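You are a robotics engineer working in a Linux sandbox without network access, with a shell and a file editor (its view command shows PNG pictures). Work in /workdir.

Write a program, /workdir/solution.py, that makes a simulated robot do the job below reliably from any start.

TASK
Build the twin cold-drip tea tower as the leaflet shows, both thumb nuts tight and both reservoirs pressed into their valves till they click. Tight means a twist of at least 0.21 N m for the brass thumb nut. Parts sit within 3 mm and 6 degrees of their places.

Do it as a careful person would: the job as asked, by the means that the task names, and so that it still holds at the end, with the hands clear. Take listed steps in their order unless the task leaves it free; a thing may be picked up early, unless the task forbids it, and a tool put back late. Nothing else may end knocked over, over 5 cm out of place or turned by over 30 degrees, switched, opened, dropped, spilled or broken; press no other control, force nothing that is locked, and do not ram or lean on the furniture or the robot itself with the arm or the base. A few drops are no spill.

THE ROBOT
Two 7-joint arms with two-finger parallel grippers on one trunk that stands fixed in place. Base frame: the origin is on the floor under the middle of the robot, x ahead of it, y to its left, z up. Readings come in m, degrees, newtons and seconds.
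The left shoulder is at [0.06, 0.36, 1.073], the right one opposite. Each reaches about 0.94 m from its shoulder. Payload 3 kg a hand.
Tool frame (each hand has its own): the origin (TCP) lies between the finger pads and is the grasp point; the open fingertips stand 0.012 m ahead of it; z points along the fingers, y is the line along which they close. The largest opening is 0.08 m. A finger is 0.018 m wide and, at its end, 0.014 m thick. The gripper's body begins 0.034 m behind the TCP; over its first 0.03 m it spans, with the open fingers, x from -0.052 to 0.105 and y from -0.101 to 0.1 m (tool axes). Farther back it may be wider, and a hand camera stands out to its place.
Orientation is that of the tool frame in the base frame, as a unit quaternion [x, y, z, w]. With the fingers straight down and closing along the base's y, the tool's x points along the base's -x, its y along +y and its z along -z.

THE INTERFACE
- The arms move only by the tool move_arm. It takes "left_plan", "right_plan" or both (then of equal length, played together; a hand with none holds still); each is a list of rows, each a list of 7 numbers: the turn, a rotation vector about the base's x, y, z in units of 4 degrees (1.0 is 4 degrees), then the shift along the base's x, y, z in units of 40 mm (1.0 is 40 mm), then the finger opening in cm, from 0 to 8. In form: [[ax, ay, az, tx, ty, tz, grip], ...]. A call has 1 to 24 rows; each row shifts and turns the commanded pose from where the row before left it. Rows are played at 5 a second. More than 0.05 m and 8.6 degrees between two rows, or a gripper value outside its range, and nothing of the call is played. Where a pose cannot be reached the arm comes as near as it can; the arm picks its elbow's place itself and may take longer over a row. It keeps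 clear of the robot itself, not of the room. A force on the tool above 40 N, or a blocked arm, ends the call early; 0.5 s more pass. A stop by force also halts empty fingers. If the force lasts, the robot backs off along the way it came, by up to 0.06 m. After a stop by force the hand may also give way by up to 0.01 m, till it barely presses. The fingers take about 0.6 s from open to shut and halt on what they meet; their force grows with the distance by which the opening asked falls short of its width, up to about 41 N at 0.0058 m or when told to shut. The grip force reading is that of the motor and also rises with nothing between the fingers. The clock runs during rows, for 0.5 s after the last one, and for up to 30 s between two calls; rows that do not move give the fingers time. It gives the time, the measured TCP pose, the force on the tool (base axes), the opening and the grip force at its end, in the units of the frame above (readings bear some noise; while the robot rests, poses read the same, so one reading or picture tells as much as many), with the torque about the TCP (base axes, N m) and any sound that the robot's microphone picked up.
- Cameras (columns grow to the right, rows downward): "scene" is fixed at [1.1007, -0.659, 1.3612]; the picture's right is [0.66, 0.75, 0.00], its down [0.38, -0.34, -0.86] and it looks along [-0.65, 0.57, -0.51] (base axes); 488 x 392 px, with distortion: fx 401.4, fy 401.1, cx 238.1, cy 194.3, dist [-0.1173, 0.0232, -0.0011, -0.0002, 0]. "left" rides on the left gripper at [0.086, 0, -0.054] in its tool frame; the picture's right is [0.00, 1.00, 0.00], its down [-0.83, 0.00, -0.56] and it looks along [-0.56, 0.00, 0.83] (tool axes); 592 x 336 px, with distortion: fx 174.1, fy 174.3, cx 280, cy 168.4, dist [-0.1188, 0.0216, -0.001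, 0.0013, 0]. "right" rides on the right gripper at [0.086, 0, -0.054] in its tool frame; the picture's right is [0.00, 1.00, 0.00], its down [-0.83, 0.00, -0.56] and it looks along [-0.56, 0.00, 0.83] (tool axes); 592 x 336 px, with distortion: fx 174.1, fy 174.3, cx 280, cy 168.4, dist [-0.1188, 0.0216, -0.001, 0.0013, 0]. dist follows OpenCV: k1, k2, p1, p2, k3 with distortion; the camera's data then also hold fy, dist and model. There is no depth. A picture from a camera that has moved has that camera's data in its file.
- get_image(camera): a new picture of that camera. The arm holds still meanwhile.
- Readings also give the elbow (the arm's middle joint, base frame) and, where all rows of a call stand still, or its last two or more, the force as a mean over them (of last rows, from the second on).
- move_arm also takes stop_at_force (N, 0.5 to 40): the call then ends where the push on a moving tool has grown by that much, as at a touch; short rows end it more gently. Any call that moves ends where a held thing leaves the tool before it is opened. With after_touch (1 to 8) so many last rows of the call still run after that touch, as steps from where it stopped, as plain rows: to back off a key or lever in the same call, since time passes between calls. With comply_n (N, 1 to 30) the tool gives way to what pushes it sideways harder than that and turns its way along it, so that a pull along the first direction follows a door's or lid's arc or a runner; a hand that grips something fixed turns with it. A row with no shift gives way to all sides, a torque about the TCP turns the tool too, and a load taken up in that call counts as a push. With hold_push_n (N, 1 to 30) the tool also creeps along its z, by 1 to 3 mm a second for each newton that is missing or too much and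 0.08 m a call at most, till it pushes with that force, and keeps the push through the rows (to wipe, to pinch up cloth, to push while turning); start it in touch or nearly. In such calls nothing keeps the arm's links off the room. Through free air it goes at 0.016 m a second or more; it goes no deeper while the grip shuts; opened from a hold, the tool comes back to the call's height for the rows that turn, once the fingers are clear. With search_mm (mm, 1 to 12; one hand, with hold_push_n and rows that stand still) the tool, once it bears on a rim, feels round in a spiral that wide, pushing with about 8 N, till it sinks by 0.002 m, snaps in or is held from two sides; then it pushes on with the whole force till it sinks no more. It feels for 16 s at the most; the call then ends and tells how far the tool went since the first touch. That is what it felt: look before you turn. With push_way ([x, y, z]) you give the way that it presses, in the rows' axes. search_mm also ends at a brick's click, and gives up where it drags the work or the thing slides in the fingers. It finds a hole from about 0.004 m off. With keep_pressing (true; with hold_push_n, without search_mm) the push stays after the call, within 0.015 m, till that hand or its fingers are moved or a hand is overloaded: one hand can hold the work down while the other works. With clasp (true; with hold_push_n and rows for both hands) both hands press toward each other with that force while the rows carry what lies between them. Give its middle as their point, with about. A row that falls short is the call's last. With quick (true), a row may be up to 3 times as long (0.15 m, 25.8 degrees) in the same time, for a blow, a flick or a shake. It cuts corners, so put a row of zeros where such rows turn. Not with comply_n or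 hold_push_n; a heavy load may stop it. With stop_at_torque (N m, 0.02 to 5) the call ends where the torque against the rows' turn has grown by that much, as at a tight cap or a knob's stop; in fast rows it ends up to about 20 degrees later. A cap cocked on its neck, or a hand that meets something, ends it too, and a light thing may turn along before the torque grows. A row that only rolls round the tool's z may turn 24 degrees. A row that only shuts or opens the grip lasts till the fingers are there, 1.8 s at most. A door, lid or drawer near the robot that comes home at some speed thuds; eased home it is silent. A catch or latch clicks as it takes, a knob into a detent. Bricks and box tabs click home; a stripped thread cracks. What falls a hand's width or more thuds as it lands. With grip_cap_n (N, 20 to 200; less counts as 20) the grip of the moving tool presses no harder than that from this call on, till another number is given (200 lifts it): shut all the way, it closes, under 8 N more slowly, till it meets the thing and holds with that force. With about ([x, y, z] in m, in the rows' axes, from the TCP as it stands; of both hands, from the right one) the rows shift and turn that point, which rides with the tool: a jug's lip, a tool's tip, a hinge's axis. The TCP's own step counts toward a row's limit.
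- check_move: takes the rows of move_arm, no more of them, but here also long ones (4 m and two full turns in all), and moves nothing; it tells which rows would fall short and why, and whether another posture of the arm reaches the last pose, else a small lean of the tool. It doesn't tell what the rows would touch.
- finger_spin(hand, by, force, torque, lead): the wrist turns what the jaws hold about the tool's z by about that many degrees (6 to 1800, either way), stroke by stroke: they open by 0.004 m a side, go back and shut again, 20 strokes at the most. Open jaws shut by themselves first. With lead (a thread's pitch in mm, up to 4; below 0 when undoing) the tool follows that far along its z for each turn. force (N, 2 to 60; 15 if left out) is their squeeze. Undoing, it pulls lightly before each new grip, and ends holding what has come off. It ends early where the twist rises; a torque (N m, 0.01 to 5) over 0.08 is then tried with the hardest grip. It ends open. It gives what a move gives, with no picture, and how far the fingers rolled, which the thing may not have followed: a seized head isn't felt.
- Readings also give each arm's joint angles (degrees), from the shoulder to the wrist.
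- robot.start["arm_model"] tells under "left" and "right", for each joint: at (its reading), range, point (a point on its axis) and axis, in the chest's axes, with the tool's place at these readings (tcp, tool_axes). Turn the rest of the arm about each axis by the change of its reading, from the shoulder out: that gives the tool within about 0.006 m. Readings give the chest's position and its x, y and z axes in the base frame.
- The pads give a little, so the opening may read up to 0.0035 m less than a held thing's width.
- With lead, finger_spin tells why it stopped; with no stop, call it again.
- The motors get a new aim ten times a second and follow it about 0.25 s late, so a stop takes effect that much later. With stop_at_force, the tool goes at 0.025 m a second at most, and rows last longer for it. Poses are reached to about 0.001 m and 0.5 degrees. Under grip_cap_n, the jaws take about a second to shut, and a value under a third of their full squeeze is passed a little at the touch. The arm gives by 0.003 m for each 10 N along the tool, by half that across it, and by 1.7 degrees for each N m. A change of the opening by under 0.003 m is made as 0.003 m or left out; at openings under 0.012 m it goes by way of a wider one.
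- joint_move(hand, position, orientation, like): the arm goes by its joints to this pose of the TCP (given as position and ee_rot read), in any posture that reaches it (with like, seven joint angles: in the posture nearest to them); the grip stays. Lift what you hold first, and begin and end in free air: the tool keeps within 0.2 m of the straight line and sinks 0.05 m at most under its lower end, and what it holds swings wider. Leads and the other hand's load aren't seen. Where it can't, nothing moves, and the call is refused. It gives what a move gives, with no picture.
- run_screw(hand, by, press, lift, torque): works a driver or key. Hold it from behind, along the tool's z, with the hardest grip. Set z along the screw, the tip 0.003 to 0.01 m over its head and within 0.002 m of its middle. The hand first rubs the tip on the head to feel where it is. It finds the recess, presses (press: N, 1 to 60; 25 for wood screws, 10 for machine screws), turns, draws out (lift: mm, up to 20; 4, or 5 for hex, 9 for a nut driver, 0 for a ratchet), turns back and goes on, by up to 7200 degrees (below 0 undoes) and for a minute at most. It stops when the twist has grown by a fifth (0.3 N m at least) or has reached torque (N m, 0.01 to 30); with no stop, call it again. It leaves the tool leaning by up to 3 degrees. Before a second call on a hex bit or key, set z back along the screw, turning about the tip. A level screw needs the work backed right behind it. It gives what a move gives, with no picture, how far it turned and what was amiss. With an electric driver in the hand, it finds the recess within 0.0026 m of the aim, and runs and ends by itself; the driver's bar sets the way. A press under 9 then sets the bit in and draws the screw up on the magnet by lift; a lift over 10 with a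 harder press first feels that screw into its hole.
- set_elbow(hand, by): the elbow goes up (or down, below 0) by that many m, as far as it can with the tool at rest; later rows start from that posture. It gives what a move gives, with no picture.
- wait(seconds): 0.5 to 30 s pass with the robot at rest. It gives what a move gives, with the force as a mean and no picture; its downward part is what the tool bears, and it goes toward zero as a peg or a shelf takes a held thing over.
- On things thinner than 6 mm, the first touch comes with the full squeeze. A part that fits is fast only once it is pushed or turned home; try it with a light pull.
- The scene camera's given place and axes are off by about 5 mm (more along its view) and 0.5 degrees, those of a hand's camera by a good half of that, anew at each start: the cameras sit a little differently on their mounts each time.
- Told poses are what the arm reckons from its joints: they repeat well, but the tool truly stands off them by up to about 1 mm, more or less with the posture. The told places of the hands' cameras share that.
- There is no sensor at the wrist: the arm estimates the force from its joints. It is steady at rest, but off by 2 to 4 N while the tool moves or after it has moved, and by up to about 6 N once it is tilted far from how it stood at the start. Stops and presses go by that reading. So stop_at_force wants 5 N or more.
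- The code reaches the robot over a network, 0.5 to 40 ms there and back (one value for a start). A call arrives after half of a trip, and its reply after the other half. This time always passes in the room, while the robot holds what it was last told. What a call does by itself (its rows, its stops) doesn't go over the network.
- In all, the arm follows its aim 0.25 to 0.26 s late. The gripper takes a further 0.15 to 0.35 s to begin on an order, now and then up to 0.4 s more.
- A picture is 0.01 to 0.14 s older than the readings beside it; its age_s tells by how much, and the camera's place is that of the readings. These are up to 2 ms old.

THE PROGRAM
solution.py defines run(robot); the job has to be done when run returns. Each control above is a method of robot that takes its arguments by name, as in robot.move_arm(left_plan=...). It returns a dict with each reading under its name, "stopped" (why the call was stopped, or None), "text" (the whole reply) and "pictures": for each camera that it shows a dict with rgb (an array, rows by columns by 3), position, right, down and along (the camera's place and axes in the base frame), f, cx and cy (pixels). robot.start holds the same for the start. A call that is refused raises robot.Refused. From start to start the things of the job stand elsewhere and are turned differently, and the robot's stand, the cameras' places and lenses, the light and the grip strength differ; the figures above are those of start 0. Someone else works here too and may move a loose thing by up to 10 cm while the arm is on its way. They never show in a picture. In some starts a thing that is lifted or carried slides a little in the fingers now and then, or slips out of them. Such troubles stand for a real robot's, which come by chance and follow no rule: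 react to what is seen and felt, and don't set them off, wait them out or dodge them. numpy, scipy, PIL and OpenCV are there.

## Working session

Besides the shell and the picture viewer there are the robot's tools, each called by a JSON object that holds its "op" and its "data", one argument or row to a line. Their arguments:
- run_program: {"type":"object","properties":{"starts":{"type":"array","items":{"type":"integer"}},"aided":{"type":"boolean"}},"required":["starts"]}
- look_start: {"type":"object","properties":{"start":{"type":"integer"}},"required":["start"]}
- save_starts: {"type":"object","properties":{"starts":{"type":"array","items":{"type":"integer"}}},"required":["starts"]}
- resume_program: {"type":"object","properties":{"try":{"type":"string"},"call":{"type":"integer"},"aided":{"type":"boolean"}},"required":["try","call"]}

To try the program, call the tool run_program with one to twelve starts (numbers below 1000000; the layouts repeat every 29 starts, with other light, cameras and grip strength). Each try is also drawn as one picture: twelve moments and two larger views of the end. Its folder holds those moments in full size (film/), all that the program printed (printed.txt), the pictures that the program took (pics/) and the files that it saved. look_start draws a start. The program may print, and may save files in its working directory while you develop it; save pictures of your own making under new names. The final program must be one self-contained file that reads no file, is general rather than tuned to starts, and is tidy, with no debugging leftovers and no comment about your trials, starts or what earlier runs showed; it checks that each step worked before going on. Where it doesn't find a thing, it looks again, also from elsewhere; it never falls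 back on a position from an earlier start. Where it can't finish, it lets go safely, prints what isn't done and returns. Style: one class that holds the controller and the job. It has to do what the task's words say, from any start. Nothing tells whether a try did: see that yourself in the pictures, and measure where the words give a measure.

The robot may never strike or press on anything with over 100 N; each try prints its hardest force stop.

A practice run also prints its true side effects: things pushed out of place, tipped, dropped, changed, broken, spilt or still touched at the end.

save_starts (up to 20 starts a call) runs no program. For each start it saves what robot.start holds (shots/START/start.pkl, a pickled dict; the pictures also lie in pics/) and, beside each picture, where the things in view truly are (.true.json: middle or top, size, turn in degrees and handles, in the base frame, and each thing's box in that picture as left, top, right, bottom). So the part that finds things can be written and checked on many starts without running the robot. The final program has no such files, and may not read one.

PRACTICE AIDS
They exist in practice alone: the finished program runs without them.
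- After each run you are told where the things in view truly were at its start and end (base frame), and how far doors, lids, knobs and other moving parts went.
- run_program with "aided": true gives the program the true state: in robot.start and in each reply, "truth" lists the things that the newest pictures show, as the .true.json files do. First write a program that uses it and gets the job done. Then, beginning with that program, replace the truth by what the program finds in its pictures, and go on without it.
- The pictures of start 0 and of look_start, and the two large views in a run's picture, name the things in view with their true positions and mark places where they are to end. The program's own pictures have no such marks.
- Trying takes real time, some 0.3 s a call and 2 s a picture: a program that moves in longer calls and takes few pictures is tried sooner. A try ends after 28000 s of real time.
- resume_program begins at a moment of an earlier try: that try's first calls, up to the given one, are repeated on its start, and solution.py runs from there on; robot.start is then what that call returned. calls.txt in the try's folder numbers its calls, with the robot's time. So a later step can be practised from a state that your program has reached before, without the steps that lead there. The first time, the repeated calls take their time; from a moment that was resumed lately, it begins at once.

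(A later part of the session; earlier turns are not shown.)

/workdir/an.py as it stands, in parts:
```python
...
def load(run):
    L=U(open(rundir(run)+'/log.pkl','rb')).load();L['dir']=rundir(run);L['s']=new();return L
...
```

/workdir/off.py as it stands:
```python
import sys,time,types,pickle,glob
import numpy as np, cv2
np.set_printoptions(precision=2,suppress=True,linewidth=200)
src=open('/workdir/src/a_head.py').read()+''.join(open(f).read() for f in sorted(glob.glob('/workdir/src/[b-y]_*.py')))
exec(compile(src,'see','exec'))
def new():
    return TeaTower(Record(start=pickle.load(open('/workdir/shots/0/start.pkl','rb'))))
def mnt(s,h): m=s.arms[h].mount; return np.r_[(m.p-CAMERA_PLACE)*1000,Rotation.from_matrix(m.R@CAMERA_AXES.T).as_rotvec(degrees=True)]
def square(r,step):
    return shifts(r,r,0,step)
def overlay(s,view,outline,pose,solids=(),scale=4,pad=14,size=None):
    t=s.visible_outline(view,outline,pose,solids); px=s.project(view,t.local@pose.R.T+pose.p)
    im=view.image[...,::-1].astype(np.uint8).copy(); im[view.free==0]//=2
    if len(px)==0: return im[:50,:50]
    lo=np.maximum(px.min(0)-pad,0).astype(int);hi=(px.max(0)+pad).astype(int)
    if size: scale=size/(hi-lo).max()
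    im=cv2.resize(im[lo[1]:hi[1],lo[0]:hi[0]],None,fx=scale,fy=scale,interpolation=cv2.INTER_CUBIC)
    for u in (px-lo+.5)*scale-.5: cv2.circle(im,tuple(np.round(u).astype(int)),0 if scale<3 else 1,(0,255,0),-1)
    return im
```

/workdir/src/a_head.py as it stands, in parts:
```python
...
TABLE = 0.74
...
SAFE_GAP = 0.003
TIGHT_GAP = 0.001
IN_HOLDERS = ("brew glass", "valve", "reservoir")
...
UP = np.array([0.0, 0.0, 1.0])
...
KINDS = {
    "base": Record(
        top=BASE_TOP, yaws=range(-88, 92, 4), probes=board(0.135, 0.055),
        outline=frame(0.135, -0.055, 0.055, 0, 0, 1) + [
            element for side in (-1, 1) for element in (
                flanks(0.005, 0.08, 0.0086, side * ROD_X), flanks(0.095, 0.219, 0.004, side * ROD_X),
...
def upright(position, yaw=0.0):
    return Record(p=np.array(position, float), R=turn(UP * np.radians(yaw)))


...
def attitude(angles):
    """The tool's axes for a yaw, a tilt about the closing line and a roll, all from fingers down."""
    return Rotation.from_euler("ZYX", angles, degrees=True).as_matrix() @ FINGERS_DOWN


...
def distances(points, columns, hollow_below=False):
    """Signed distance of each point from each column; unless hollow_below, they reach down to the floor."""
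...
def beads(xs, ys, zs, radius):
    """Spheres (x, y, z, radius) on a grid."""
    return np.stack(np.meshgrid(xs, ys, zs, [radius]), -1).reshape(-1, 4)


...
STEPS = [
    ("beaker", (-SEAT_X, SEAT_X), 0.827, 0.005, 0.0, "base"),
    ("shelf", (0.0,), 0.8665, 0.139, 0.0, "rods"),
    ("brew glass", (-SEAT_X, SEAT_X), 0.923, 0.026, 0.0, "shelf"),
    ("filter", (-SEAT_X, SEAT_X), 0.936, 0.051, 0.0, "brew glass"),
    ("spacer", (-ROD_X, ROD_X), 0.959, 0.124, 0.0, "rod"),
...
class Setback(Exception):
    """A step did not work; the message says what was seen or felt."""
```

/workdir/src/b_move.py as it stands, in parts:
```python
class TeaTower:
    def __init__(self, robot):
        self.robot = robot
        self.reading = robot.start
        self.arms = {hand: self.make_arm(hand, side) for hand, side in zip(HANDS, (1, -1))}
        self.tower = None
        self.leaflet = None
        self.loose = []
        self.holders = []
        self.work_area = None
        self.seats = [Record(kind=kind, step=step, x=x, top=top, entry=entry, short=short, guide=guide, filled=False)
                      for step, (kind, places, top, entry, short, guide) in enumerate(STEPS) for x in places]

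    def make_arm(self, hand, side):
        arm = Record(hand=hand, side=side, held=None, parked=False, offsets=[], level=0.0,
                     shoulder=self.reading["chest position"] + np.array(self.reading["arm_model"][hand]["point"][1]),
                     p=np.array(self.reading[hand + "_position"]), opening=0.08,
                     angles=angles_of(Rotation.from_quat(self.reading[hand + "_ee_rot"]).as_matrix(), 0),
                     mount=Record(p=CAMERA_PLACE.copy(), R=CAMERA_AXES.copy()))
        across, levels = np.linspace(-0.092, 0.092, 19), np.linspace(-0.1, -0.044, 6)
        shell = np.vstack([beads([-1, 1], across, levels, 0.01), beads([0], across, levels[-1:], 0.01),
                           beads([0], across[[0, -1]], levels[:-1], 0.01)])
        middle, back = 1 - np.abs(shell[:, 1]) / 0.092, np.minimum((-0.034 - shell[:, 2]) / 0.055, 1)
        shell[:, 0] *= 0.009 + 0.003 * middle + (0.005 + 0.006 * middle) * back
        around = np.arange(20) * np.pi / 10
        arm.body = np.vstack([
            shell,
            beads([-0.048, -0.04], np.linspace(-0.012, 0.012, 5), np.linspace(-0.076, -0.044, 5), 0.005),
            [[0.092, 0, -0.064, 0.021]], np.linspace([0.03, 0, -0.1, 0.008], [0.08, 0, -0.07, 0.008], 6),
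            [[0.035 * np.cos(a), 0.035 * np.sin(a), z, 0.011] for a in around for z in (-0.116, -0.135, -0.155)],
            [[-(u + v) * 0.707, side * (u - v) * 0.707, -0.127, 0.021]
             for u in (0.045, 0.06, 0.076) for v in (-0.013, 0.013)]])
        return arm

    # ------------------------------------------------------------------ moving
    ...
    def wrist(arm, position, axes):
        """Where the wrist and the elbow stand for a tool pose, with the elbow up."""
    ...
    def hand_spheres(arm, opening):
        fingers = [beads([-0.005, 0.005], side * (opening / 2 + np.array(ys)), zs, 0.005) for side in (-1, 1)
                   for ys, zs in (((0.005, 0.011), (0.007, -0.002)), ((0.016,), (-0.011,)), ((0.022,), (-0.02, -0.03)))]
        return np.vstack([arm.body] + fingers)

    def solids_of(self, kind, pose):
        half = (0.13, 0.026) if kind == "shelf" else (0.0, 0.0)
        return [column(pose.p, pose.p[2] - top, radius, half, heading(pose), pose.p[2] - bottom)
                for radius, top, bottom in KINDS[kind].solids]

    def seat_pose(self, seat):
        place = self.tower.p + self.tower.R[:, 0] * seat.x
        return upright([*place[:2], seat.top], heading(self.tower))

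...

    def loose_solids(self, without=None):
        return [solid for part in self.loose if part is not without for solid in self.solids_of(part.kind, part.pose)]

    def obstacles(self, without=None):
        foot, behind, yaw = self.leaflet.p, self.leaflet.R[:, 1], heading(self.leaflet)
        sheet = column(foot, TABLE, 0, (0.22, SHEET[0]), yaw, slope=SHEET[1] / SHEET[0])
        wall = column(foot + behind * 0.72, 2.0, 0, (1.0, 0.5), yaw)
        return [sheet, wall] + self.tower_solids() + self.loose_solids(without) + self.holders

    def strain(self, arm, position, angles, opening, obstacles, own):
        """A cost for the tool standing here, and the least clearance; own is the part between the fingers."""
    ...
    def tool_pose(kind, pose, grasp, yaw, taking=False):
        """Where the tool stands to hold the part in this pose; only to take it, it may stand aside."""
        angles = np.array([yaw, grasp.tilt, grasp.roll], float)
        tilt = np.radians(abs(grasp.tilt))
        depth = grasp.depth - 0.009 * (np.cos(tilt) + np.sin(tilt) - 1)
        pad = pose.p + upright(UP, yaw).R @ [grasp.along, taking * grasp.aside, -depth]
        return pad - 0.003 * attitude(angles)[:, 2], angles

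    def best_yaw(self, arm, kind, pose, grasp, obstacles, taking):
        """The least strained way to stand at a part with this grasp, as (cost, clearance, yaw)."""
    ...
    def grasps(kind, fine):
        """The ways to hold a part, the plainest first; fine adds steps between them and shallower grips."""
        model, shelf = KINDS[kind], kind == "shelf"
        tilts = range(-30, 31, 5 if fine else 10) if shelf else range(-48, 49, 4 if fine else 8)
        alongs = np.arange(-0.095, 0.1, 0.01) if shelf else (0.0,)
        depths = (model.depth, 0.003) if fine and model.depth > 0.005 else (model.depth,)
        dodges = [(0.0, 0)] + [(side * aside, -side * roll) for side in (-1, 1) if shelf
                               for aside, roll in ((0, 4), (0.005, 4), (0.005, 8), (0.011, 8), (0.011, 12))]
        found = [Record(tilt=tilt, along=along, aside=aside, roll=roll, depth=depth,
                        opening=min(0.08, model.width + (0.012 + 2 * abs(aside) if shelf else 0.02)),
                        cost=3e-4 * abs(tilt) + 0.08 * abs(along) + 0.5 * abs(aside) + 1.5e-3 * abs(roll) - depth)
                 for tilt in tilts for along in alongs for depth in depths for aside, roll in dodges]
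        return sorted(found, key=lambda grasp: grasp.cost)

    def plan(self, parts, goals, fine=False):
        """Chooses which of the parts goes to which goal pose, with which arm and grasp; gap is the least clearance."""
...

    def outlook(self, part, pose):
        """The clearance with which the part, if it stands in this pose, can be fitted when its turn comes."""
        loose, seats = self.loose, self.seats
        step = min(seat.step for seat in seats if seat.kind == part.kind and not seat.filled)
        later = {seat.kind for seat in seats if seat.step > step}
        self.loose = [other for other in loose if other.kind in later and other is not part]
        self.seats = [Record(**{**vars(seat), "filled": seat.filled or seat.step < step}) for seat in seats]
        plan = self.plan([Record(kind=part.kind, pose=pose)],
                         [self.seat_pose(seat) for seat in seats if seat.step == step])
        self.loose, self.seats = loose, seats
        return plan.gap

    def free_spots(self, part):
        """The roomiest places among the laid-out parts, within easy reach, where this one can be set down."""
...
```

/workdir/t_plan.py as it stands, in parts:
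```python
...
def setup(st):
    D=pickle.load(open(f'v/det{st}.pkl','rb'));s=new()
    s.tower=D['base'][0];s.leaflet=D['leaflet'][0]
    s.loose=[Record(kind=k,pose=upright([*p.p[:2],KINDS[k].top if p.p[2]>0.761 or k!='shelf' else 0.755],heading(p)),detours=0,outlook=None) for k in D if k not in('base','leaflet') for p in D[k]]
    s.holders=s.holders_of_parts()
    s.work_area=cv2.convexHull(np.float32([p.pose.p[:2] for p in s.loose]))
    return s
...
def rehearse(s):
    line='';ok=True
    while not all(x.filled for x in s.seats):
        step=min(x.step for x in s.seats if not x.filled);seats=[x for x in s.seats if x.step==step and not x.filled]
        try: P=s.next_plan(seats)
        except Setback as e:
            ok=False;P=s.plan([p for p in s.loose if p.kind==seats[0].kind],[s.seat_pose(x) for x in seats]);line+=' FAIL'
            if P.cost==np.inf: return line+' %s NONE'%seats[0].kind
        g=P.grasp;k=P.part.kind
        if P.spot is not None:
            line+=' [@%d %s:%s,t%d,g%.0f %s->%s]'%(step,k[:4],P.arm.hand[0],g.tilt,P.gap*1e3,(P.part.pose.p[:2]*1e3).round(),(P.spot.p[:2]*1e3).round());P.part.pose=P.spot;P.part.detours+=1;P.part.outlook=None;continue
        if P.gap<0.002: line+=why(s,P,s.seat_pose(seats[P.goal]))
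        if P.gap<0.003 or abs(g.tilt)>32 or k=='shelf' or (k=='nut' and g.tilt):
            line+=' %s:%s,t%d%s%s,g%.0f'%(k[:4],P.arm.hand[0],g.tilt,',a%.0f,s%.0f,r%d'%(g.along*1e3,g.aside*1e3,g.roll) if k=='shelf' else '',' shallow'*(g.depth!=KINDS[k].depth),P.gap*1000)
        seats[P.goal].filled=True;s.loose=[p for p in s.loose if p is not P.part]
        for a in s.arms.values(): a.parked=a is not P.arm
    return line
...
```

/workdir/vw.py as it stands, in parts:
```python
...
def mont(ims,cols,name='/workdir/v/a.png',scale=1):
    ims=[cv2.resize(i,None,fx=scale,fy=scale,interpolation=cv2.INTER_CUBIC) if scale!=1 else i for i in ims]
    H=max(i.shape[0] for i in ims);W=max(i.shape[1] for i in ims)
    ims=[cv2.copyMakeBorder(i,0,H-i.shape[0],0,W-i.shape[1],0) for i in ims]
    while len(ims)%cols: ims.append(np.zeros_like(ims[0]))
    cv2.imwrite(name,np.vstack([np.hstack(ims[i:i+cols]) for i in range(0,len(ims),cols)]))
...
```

View /workdir/v/a.png

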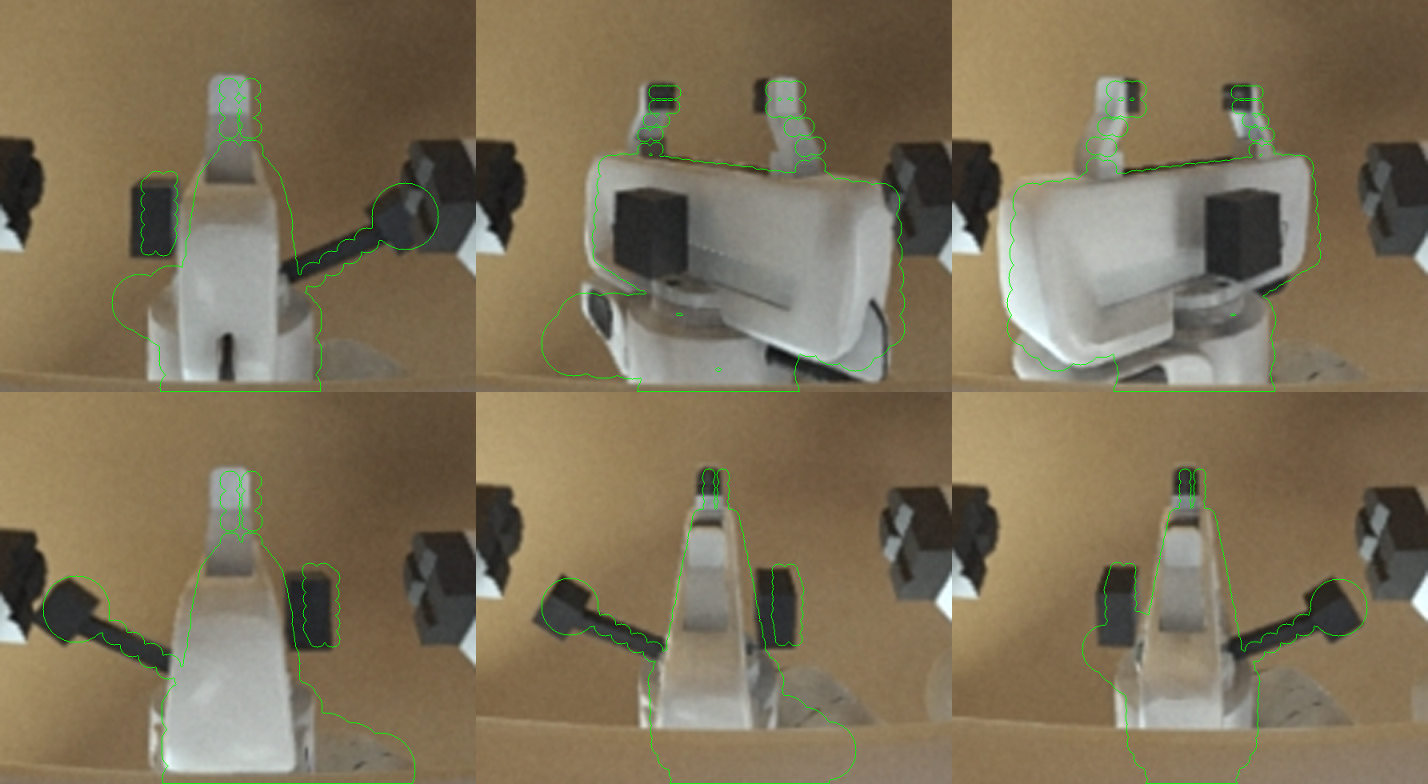

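```bash
cd /workdir && python - <<'E'
from an import *
import json
L=load('020');H=pickle.load(open(L['dir']+'/hand.pkl','rb'))
import glob
F=sorted(glob.glob(L['dir']+'/film/*'));print(F)
ims=[cv2.imread(f) for f in F]
print([i.shape for i in ims])
mont([i[:260,60:400] for i in ims[3:12]],3,scale=1.6)
E
```

```text
['/workdir/runs/020_start0/film/00_0s.png', '/workdir/runs/020_start0/film/01_6s.png', '/workdir/runs/020_start0/film/02_6s.png', '/workdir/runs/020_start0/film/03_12s.png', '/workdir/runs/020_start0/film/04_12s.png', '/workdir/runs/020_start0/film/05_17s.png', '/workdir/runs/020_start0/film/06_17s.png', '/workdir/runs/020_start0/film/07_24s.png', '/workdir/runs/020_start0/film/08_24s.png', '/workdir/runs/020_start0/film/09_31s.png', '/workdir/runs/020_start0/film/10_31s.png', '/workdir/runs/020_start0/film/11_35s.png']
[(400, 640, 3), (400, 640, 3), (400, 640, 3), (400, 640, 3), (400, 640, 3), (400, 640, 3), (400, 640, 3), (400, 640, 3), (400, 640, 3), (400, 640, 3), (400, 640, 3), (400, 640, 3)]
```

View /workdir/v/a.png

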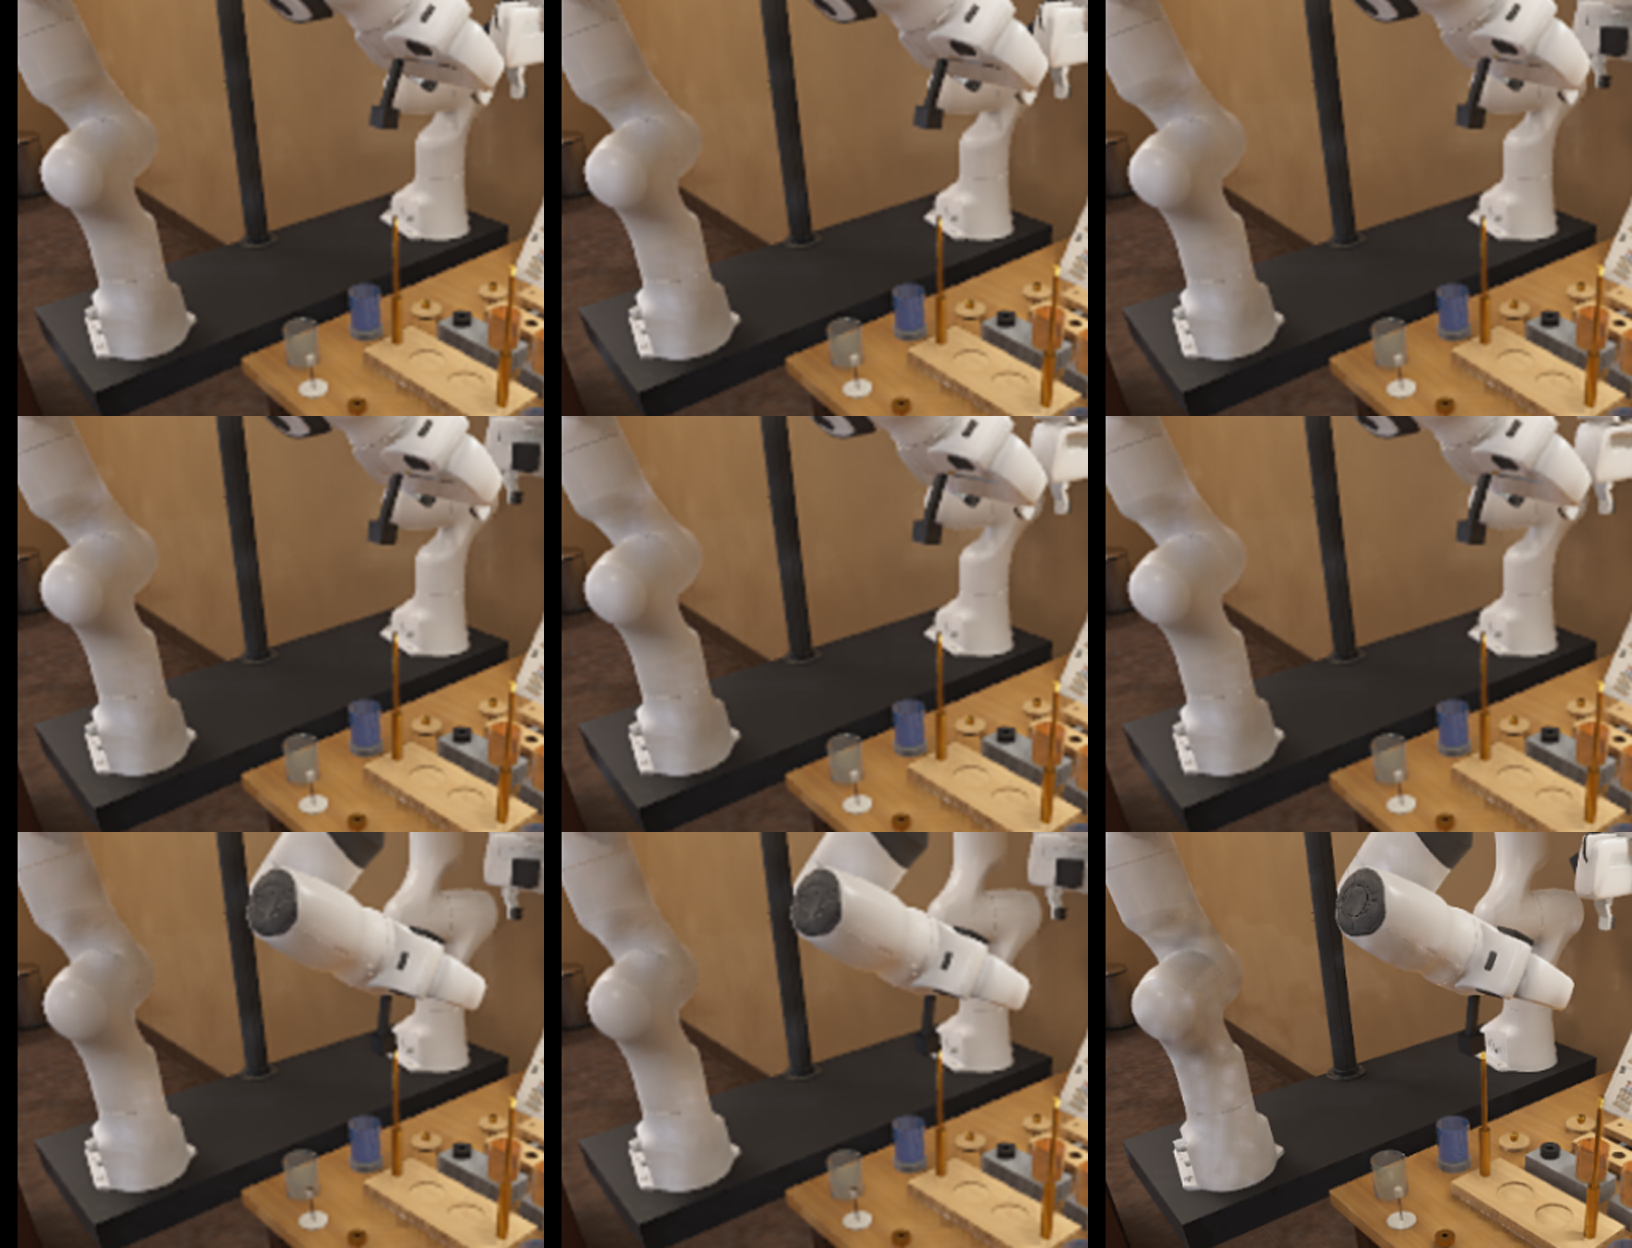

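```bash
cd /workdir && python - <<'E'
s=open('src/b_move.py').read()
a=s.index('            [[-(u + v) * 0.707');b=s.index('        return arm\n')
s=s[:a]+'''            beads([-0.004, 0.004], [-0.08, -0.065, -0.05, 0.05, 0.065, 0.08], [-0.127], 0.021)])
'''+s[b:]
open('src/b_move.py','w').write(s)
E
cat > t_opt.py <<'E'
from t_plan import *
from scipy.optimize import differential_evolution as de
for st,xy,steps in ((3,(885,-149),(0,6)),(12,(829,-67),(0,6)),(10,(901,-43),(0,3)),(16,(904,-90),(0,))):
  for step in steps:
    s=setup(st);part=min(s.loose,key=lambda p:np.linalg.norm(p.pose.p[:2]*1000-xy));k=part.kind
    for x in s.seats: x.filled=x.step<step
    left={x.kind for x in s.seats if not x.filled};s.loose=[p for p in s.loose if p.kind in left]
    ob=np.float32(s.obstacles(part));own=s.solids_of(k,part.pose);M=KINDS[k]
    for name,al,asd,ro in (('plain',0,0,0),('along',.005,0,0),('roll',0,0,20),('aside',0,(0.076-M.width)/2,0),('all',.005,(0.076-M.width)/2,20)):
      out=[]
      for arm in s.arms.values():
        def f(v):
            g=Record(tilt=v[1],along=v[2],aside=v[3],roll=v[4],depth=min(M.depth,0.003)-0.001)
            pos,ang=s.tool_pose(k,part.pose,g,v[0],True)
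            c,gap=s.strain(arm,pos,ang,min(.08,M.width+.012+2*abs(v[3])),ob,own)
            return -gap if c<np.inf else 1+s.wrist(arm,pos,attitude(ang)).stretch
        r=de(f,[(-250,250),(-55,55),(-al-1e-9,al),(-asd-1e-9,asd),(-ro-1e-9,ro)],maxiter=25,popsize=14,seed=1,polish=False,tol=0)
        out.append((r.fun,arm.hand,r.x))
      b=min(out,key=lambda o:o[0]);print(st,k,'step',step,name,b[1],'gap %.0f'%(-b[0]*1000),b[2]*[1,1,1000,1000,1],flush=True)
E
OMP_NUM_THREADS=1 python t_opt.py
```

```text
3 nut step 0 plain right gap -16 [ -4.1  -32.55  -0.    -0.    -0.  ]
3 nut step 0 along right gap -16 [183.96  34.14  -4.18  -0.    -0.  ]
3 nut step 0 roll right gap -2 [ 98.53 -26.5   -0.    -0.   -19.89]
3 nut step 0 aside right gap -12 [-107.31   47.05   -0.     -9.22   -0.  ]
3 nut step 0 all right gap 10 [ -2.41 -13.39  -3.82 -22.42  18.17]
3 nut step 6 plain right gap -20 [ 67.85 -45.08  -0.    -0.    -0.  ]
3 nut step 6 along right gap -16 [ 68.68 -42.73  -4.94  -0.    -0.  ]
3 nut step 6 roll right gap -13 [ 21.51 -26.21  -0.    -0.    19.02]
3 nut step 6 aside right gap -7 [-107.18   54.24   -0.     -8.81   -0.  ]
3 nut step 6 all right gap -4 [ 11.89 -21.35  -2.39 -18.45  19.95]
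12 nut step 0 plain right gap -5 [-92.96  30.54  -0.    -0.    -0.  ]
12 nut step 0 along right gap -6 [ 87.28 -30.88  -0.1   -0.    -0.  ]
12 nut step 0 roll right gap -4 [ 57.5  -30.27  -0.    -0.    13.65]
12 nut step 0 aside left gap -2 [-197.85   32.84   -0.    -22.93   -0.  ]
12 nut step 0 all right gap -3 [ 74.74 -31.05  -1.76  22.28  10.21]
12 nut step 6 plain left gap -7 [-44.02 -38.09  -0.    -0.    -0.  ]
12 nut step 6 along right gap -10 [ 87.23 -35.57   0.64  -0.    -0.  ]
12 nut step 6 roll left gap -4 [-185.52   30.79   -0.     -0.     19.72]
12 nut step 6 aside left gap -0 [105.67  52.76  -0.    18.76  -0.  ]
12 nut step 6 all left gap 12 [-200.52   30.89    2.28  -22.49   12.25]
10 filter step 0 plain right gap 1 [  8.64 -54.84  -0.    -0.    -0.  ]
10 filter step 0 along right gap 15 [189.08  53.18  -4.11  -0.    -0.  ]
10 filter step 0 roll right gap 15 [193.47  51.13  -0.    -0.     3.55]
10 filter step 0 aside right gap 16 [175.16  45.16  -0.    23.07  -0.  ]
10 filter step 0 all right gap 18 [158.18  39.36  -4.33  26.31 -15.5 ]
10 filter step 3 plain right gap 2 [ 40.35 -46.1   -0.    -0.    -0.  ]
10 filter step 3 along right gap 3 [ 40.84 -41.63  -4.29  -0.    -0.  ]
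10 filter step 3 roll right gap 18 [ 20.48 -48.93  -0.    -0.    19.93]
10 filter step 3 aside right gap 20 [180.96  51.97  -0.    31.99  -0.  ]
10 filter step 3 all right gap 24 [169.31  51.67  -2.76  31.97 -10.65]
16 beaker step 0 plain right gap 1 [ 55.38 -45.9   -0.    -0.    -0.  ]
16 beaker step 0 along right gap -9 [176.14  54.96   4.52  -0.    -0.  ]
16 beaker step 0 roll right gap -4 [160.03  47.16  -0.    -0.   -15.16]
16 beaker step 0 aside right gap -7 [181.    54.82  -0.    -9.93  -0.  ]
16 beaker step 0 all right gap -4 [158.53  49.1   -1.86  -1.   -16.83]
```

```bash
cd /workdir && cat > t_opt.py <<'E'
from t_plan import *
from scipy.optimize import differential_evolution as de
for st,xy,steps in ((3,(885,-149),(0,3,5,6)),(12,(829,-67),(0,3,5,6))):
  for step in steps:
    s=setup(st);part=min(s.loose,key=lambda p:np.linalg.norm(p.pose.p[:2]*1000-xy));k=part.kind
    for x in s.seats: x.filled=x.step<step
    left={x.kind for x in s.seats if not x.filled};s.loose=[p for p in s.loose if p.kind in left]
    ob=np.float32(s.obstacles(part));own=s.solids_of(k,part.pose);M=KINDS[k]
    for name in ('top','rolled'):
      out=[]
      for arm in s.arms.values():
        def f(v):
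            ax=attitude(v);op=0 if name=='top' else 0.04
            F=s.hand_spheres(arm,op)[len(arm.body):];low=(F[:,:3]@ax[2]-F[:,3]).min()
            pos=part.pose.p-ax[:,2]*0.008 if name=='top' else part.pose.p-UP*0.004-ax[:,2]*0.006
            pos[2]=part.pose.p[2]-low if name=='top' else max(pos[2],0.741-low)
            c,gap=s.strain(arm,pos,v,op,ob,own)
            return -gap if c<np.inf else 1+s.wrist(arm,pos,ax).stretch
        R=45 if name=='top' else 20
        r=de(f,[(-250,250),(-55,55),(-R,R)],maxiter=40,popsize=25,seed=1,polish=False,tol=0)
        out.append((r.fun,arm.hand,r.x))
      b=min(out,key=lambda o:o[0]);print(st,k,'step',step,name,b[1],'gap %.0f'%(-b[0]*1000),b[2],flush=True)
    spot=s.free_spots(part)[0]
    P=s.plan([part],[spot]);print('   plain %.0f'%(P.gap*1e3),end='')
    res=min([p for p in s.loose if p.kind=='reservoir'],key=lambda p:np.linalg.norm(p.pose.p-part.pose.p));s.loose=[p for p in s.loose if p is not res]
    P=s.plan([part],[spot]);print('   without reservoir %.0f'%(P.gap*1e3),P.arm.hand,P.grasp.tilt,P.take_yaw)
E
OMP_NUM_THREADS=1 python t_opt.py
```

```text
3 nut step 0 top right gap 19 [-63.5   24.5   26.15]
3 nut step 0 rolled right gap 4 [-84.82  48.94  19.75]
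   plain -23   without reservoir 3 right -32 58.330952570939004
3 nut step 3 top right gap 19 [-63.24  24.03  26.2 ]
3 nut step 3 rolled right gap 4 [-84.94  48.96  19.57]
   plain -33   without reservoir 3 right -32 58.330952570939004
3 nut step 5 top right gap 19 [-63.35  24.17  26.15]
3 nut step 5 rolled right gap 4 [-84.18  46.79  19.69]
   plain -35   without reservoir 3 right -32 58.330952570939004
3 nut step 6 top right gap 18 [-65.54  28.18  26.33]
3 nut step 6 rolled right gap 4 [100.11 -32.1  -19.97]
   plain -33   without reservoir -4 right -36 62.330952570939004
12 nut step 0 top left gap 3 [-87.94  -9.01  31.63]
12 nut step 0 rolled right gap -4 [ 57.08 -29.9   13.65]
   plain -30   without reservoir -10 right -32 84.84452369903785
12 nut step 3 top left gap 10 [-192.31   28.49   25.85]
12 nut step 3 rolled left gap -1 [-186.97   29.14   19.9 ]
   plain -10   without reservoir -10 right -32 84.84452369903785
12 nut step 5 top left gap 16 [-106.19  -11.26   28.99]
12 nut step 5 rolled right gap 6 [ 62.54 -30.8   13.87]
   plain -14   without reservoir 11 left 40 -213.04340300819888
12 nut step 6 top left gap 16 [-110.87  -15.69   29.17]
12 nut step 6 rolled right gap 1 [ 57.63 -33.7   18.83]
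   plain -14   without reservoir 11 left 40 -213.04340300819888
```

```bash
cd /workdir && python - <<'E'
s=open('src/b_move.py').read()
a=s.index('    def outlook(')
s=s[:a]+'''    def outlook(self, part):
        """The clearance with which the part can be fitted when its turn comes."""
        loose, seats = self.loose, self.seats
        step = min(seat.step for seat in seats if seat.kind == part.kind and not seat.filled)
        later = {seat.kind for seat in seats if seat.step > step}
        self.loose = [other for other in loose if other.kind in later]
        self.seats = [Record(**{**vars(seat), "filled": seat.filled or seat.step < step}) for seat in seats]
        plan = self.plan([part], [self.seat_pose(seat) for seat in seats if seat.step == step])
        self.loose, self.seats = loose, seats
        return plan.gap

    def room_to_take(self, part, without=None):
        """The best clearance with which the part can be taken now, if the part without were gone."""
        obstacles = np.float32(self.obstacles(part, without))
        return max(self.best_yaw(arm, part.kind, part.pose, grasp, obstacles, True)[1]
                   for grasp in self.grasps(part.kind, True) for arm in self.arms.values())

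    def free_spots(self, part):
        """Where the part can be set down: a roomy place on the table, or an empty holder that takes its neck."""
        if part.kind in IN_HOLDERS:
            rest = KINDS[part.kind].solids[0][2]
            return [upright(hole + rest * UP) for hole in self.holes
                    if all(np.hypot(*(other.pose.p - hole)[:2]) > 0.05 for other in self.loose)]
        grid = np.mgrid[0.3:0.8:0.02, -0.24:0.3:0.02, TABLE:TABLE + 1].T.reshape(-1, 3)
        inside = [cv2.pointPolygonTest(self.work_area, (x, y), True) >= -0.01 for x, y, _ in grid]
        ends = np.linspace(-0.11, 0.11, 5) if part.kind == "shelf" else [0.0]
        room = np.min([distances(grid + [x, 0, 0.001], self.obstacles()).min(1) for x in ends], 0)
        spots = []
        for cell in np.argsort(-room):
            if inside[cell] and room[cell] > 0.04 and all(np.hypot(*(grid[cell] - s.p)[:2]) > 0.06 for s in spots):
                spots.append(upright([*grid[cell, :2], TABLE + KINDS[part.kind].solids[-1][2]]))
        return spots[:5]

    def neighbours(self, part, reach):
        return [other for other in self.loose if np.hypot(*(other.pose.p - part.pose.p)[:2]) < reach]

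    def plan_detour(self, part):
        """A plan that moves the part to a spot where it is easy to take and in nobody's way, or None."""
        home = part.pose
        for spot in self.free_spots(part) if part.detours < 2 else []:
            plan = self.plan([part], [spot])
            part.pose = plan.spot = spot
            good = plan.gap > TIGHT_GAP and all(self.outlook(other) > TIGHT_GAP for other in self.neighbours(part, 0.13))
            part.pose = home
            if good:
                return plan
        return None

    def plan_relief(self, part):
        """A plan that brings the part out of its tight place or moves a neighbour out of the way, or None."""
        if self.room_to_take(part) > TIGHT_GAP:
            return None if part.kind in IN_HOLDERS else self.plan_detour(part)
        for other in self.neighbours(part, 0.16):
            if other is not part and self.room_to_take(part, other) > SAFE_GAP:
                detour = self.plan_detour(other)
                if detour:
                    return detour
        return None

    def next_plan(self, seats):
        """What to take next: a part for one of these seats, or first one that must come out of a tight place."""
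        parts = [part for part in self.loose if part.kind == seats[0].kind]
        plan = self.plan(parts, [self.seat_pose(seat) for seat in seats])
        awkward = parts if plan.gap < TIGHT_GAP else []
        for part in self.loose:
            if part.kind not in IN_HOLDERS + ("shelf", seats[0].kind) and part.weighed < seats[0].step:
                awkward = awkward + [part] * int(self.outlook(part) < TIGHT_GAP)
                part.weighed = seats[0].step if awkward and awkward[-1] is part else len(STEPS)
        for part in awkward:
            relief = self.plan_relief(part)
            if relief:
                for other in awkward:
                    other.weighed = -1
                return relief
        if plan.gap < -0.002:
            raise Setback(f"no {seats[0].kind} can be reached")
        return plan
'''
s=s.replace('''    def loose_solids(self, without=None):
        return [solid for part in self.loose if part is not without for solid in self.solids_of(part.kind, part.pose)]

    def obstacles(self, without=None):''','''    def loose_solids(self, *without):
        return [solid for part in self.loose if all(part is not other for other in without)
                for solid in self.solids_of(part.kind, part.pose)]

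    def obstacles(self, *without):''').replace("self.loose_solids(without) +","self.loose_solids(*without) +")
s=s.replace("        self.holders = []\n","        self.holders = []\n        self.holes = []\n")
open('src/b_move.py','w').write(s)
s=open('t_plan.py').read()
s=s.replace("detours=0,outlook=None","detours=0,weighed=-1").replace("P.part.outlook=None","pass")
s=s.replace("    s.work_area=","    s.holes=[p.pose.p-UP*KINDS[p.kind].solids[0][2] for p in s.loose if p.kind in ('brew glass','reservoir')]\n    s.work_area=")
open('t_plan.py','w').write(s)
E
export OMP_NUM_THREADS=1; (python t_plan.py 3 10 0 > v/o2.txt 2>&1 & python t_plan.py 12 16 14 > v/o3.txt 2>&1; wait); cat v/o2.txt v/o3.txt
```

```text
3  shel:l,t0,a25,s0,r0,g5 [@3 rese:r,t24,g15 [ 805. -125.]->[700.  41.]] [@3 nut:r,t-32,g3 [ 885. -149.]->[ 400. -180.]] spac:l,t-48,g10 shel:l,t-20,a-95,s-11,r8,g2 nut:r,t-16,g7 T43
10  shel:l,t0,a25,s0,r0,g5 <T [901. -43.] yaw41 pt[ 10.  92. -44.] ob30[777. -12.  28. 824.]> filt:r,t-48,g-0 shel:l,t10,a95,s-5,r4,g3 nut:r,t-16,g7 nut:r,t-24,g7 T32
0  shel:l,t10,a15,s-5,r4,g2 filt:l,t-40,g6 shel:l,t0,a5,s0,r0,g5 nut:r,t-8,g7 nut:r,t-16,g7 T29
12  shel:l,t0,a35,s0,r0,g5 [@3 rese:r,t16,g14 [ 742. -149.]->[581.  34.]] shel:l,t-10,a-95,s0,r0,g7 <T [829. -67.] yaw-213 pt[ -86.   23. -207.] ob29[581.  34.  28. 844.]> nut:l,t36,g-1 T58
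16  <T [904. -90.] yaw54 pt[ 12.  51. -44.] ob32[ 813. -120.   28.  824.]> beak:r,t-48 shallow,g-1 shel:l,t0,a45,s0,r0,g5 spac:l,t-40,g10 spac:l,t-40,g10 shel:l,t-10,a-95,s0,r0,g7 nut:r,t-16,g7 T29
14  [@0 nut:r,t-24,g8 [ 596. -170.]->[ 780. -100.]] shel:l,t0,a35,s0,r0,g5 shel:l,t0,a5,s0,r0,g5 nut:r,t-24,g7 nut:r,t-24,g7 T43
```

```bash
cd /workdir && python - <<'E'
s=open('src/b_move.py').read()
s=s.replace('''range(-48, 49, 4 if fine else 8)
        alongs = np.arange(-0.095, 0.1, 0.01) if shelf else (0.0,)''','''range(-52, 53, 4) if fine else range(-40, 41, 8)
        alongs = np.arange(-0.095, 0.1, 0.01) if shelf else (-0.004, 0.0, 0.004) if fine else (0.0,)''')
s=s.replace('''    def plan_detour(self, part):
        """A plan that moves the part to a spot where it is easy to take and in nobody's way, or None."""''','''    def plan_detour(self, part, sake):
        """A plan that moves the part to a spot where it is easy to take and in nobody's way, or None.

        The part sake is the one that needs the room.
        """''')
s=s.replace('''            good = plan.gap > TIGHT_GAP and all(self.outlook(other) > TIGHT_GAP for other in self.neighbours(part, 0.13))
''','''            good = (plan.gap > TIGHT_GAP and (sake is part or self.room_to_take(sake) > TIGHT_GAP)
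                    and all(self.outlook(other) > TIGHT_GAP for other in self.neighbours(part, 0.13)))
''')
s=s.replace("self.plan_detour(part)","self.plan_detour(part, part)").replace("self.plan_detour(other)","self.plan_detour(other, part)")
open('src/b_move.py','w').write(s)
E
export OMP_NUM_THREADS=1; (python t_plan.py 3 10 0 > v/o2.txt 2>&1 & python t_plan.py 12 16 14 > v/o3.txt 2>&1; wait); cat v/o2.txt v/o3.txt
```

```text
3  shel:l,t0,a25,s0,r0,g5 [@3 rese:r,t24,g15 [ 805. -125.]->[700.  41.]] [@3 nut:r,t-32,g3 [ 885. -149.]->[ 400. -180.]] spac:l,t-40,g10 shel:l,t-20,a-95,s-11,r8,g2 nut:r,t-16,g7 T64
10  [@1 filt:r,t44,g3 [901. -43.]->[ 400. -100.]] shel:l,t0,a25,s0,r0,g5 shel:l,t10,a95,s-5,r4,g3 nut:r,t-16,g7 nut:r,t-24,g7 T45
0  shel:l,t10,a15,s-5,r4,g2 filt:l,t-40,g6 shel:l,t0,a5,s0,r0,g5 nut:r,t-8,g7 nut:r,t-16,g7 T28
12  shel:l,t0,a35,s0,r0,g5 shel:l,t-10,a-95,s0,r0,g7 FAIL <T [829. -67.] yaw-213 pt[ 10.  92. -44.] ob29[ 742. -149.   28.  824.]> nut:l,t40,g-14 T121
16  FAIL <T [904. -90.] yaw58 pt[ 12.  51. -44.] ob32[ 813. -120.   28.  824.]> beak:r,t-48 shallow,g-5 shel:l,t0,a45,s0,r0,g5 spac:l,t-40,g10 spac:l,t-40,g10 shel:l,t-10,a-95,s0,r0,g7 nut:r,t-16,g7 T38
14  [@0 nut:r,t-24,g8 [ 596. -170.]->[ 780. -100.]] shel:l,t0,a35,s0,r0,g5 shel:l,t0,a5,s0,r0,g5 nut:r,t-24,g7 nut:r,t-24,g7 T44
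```

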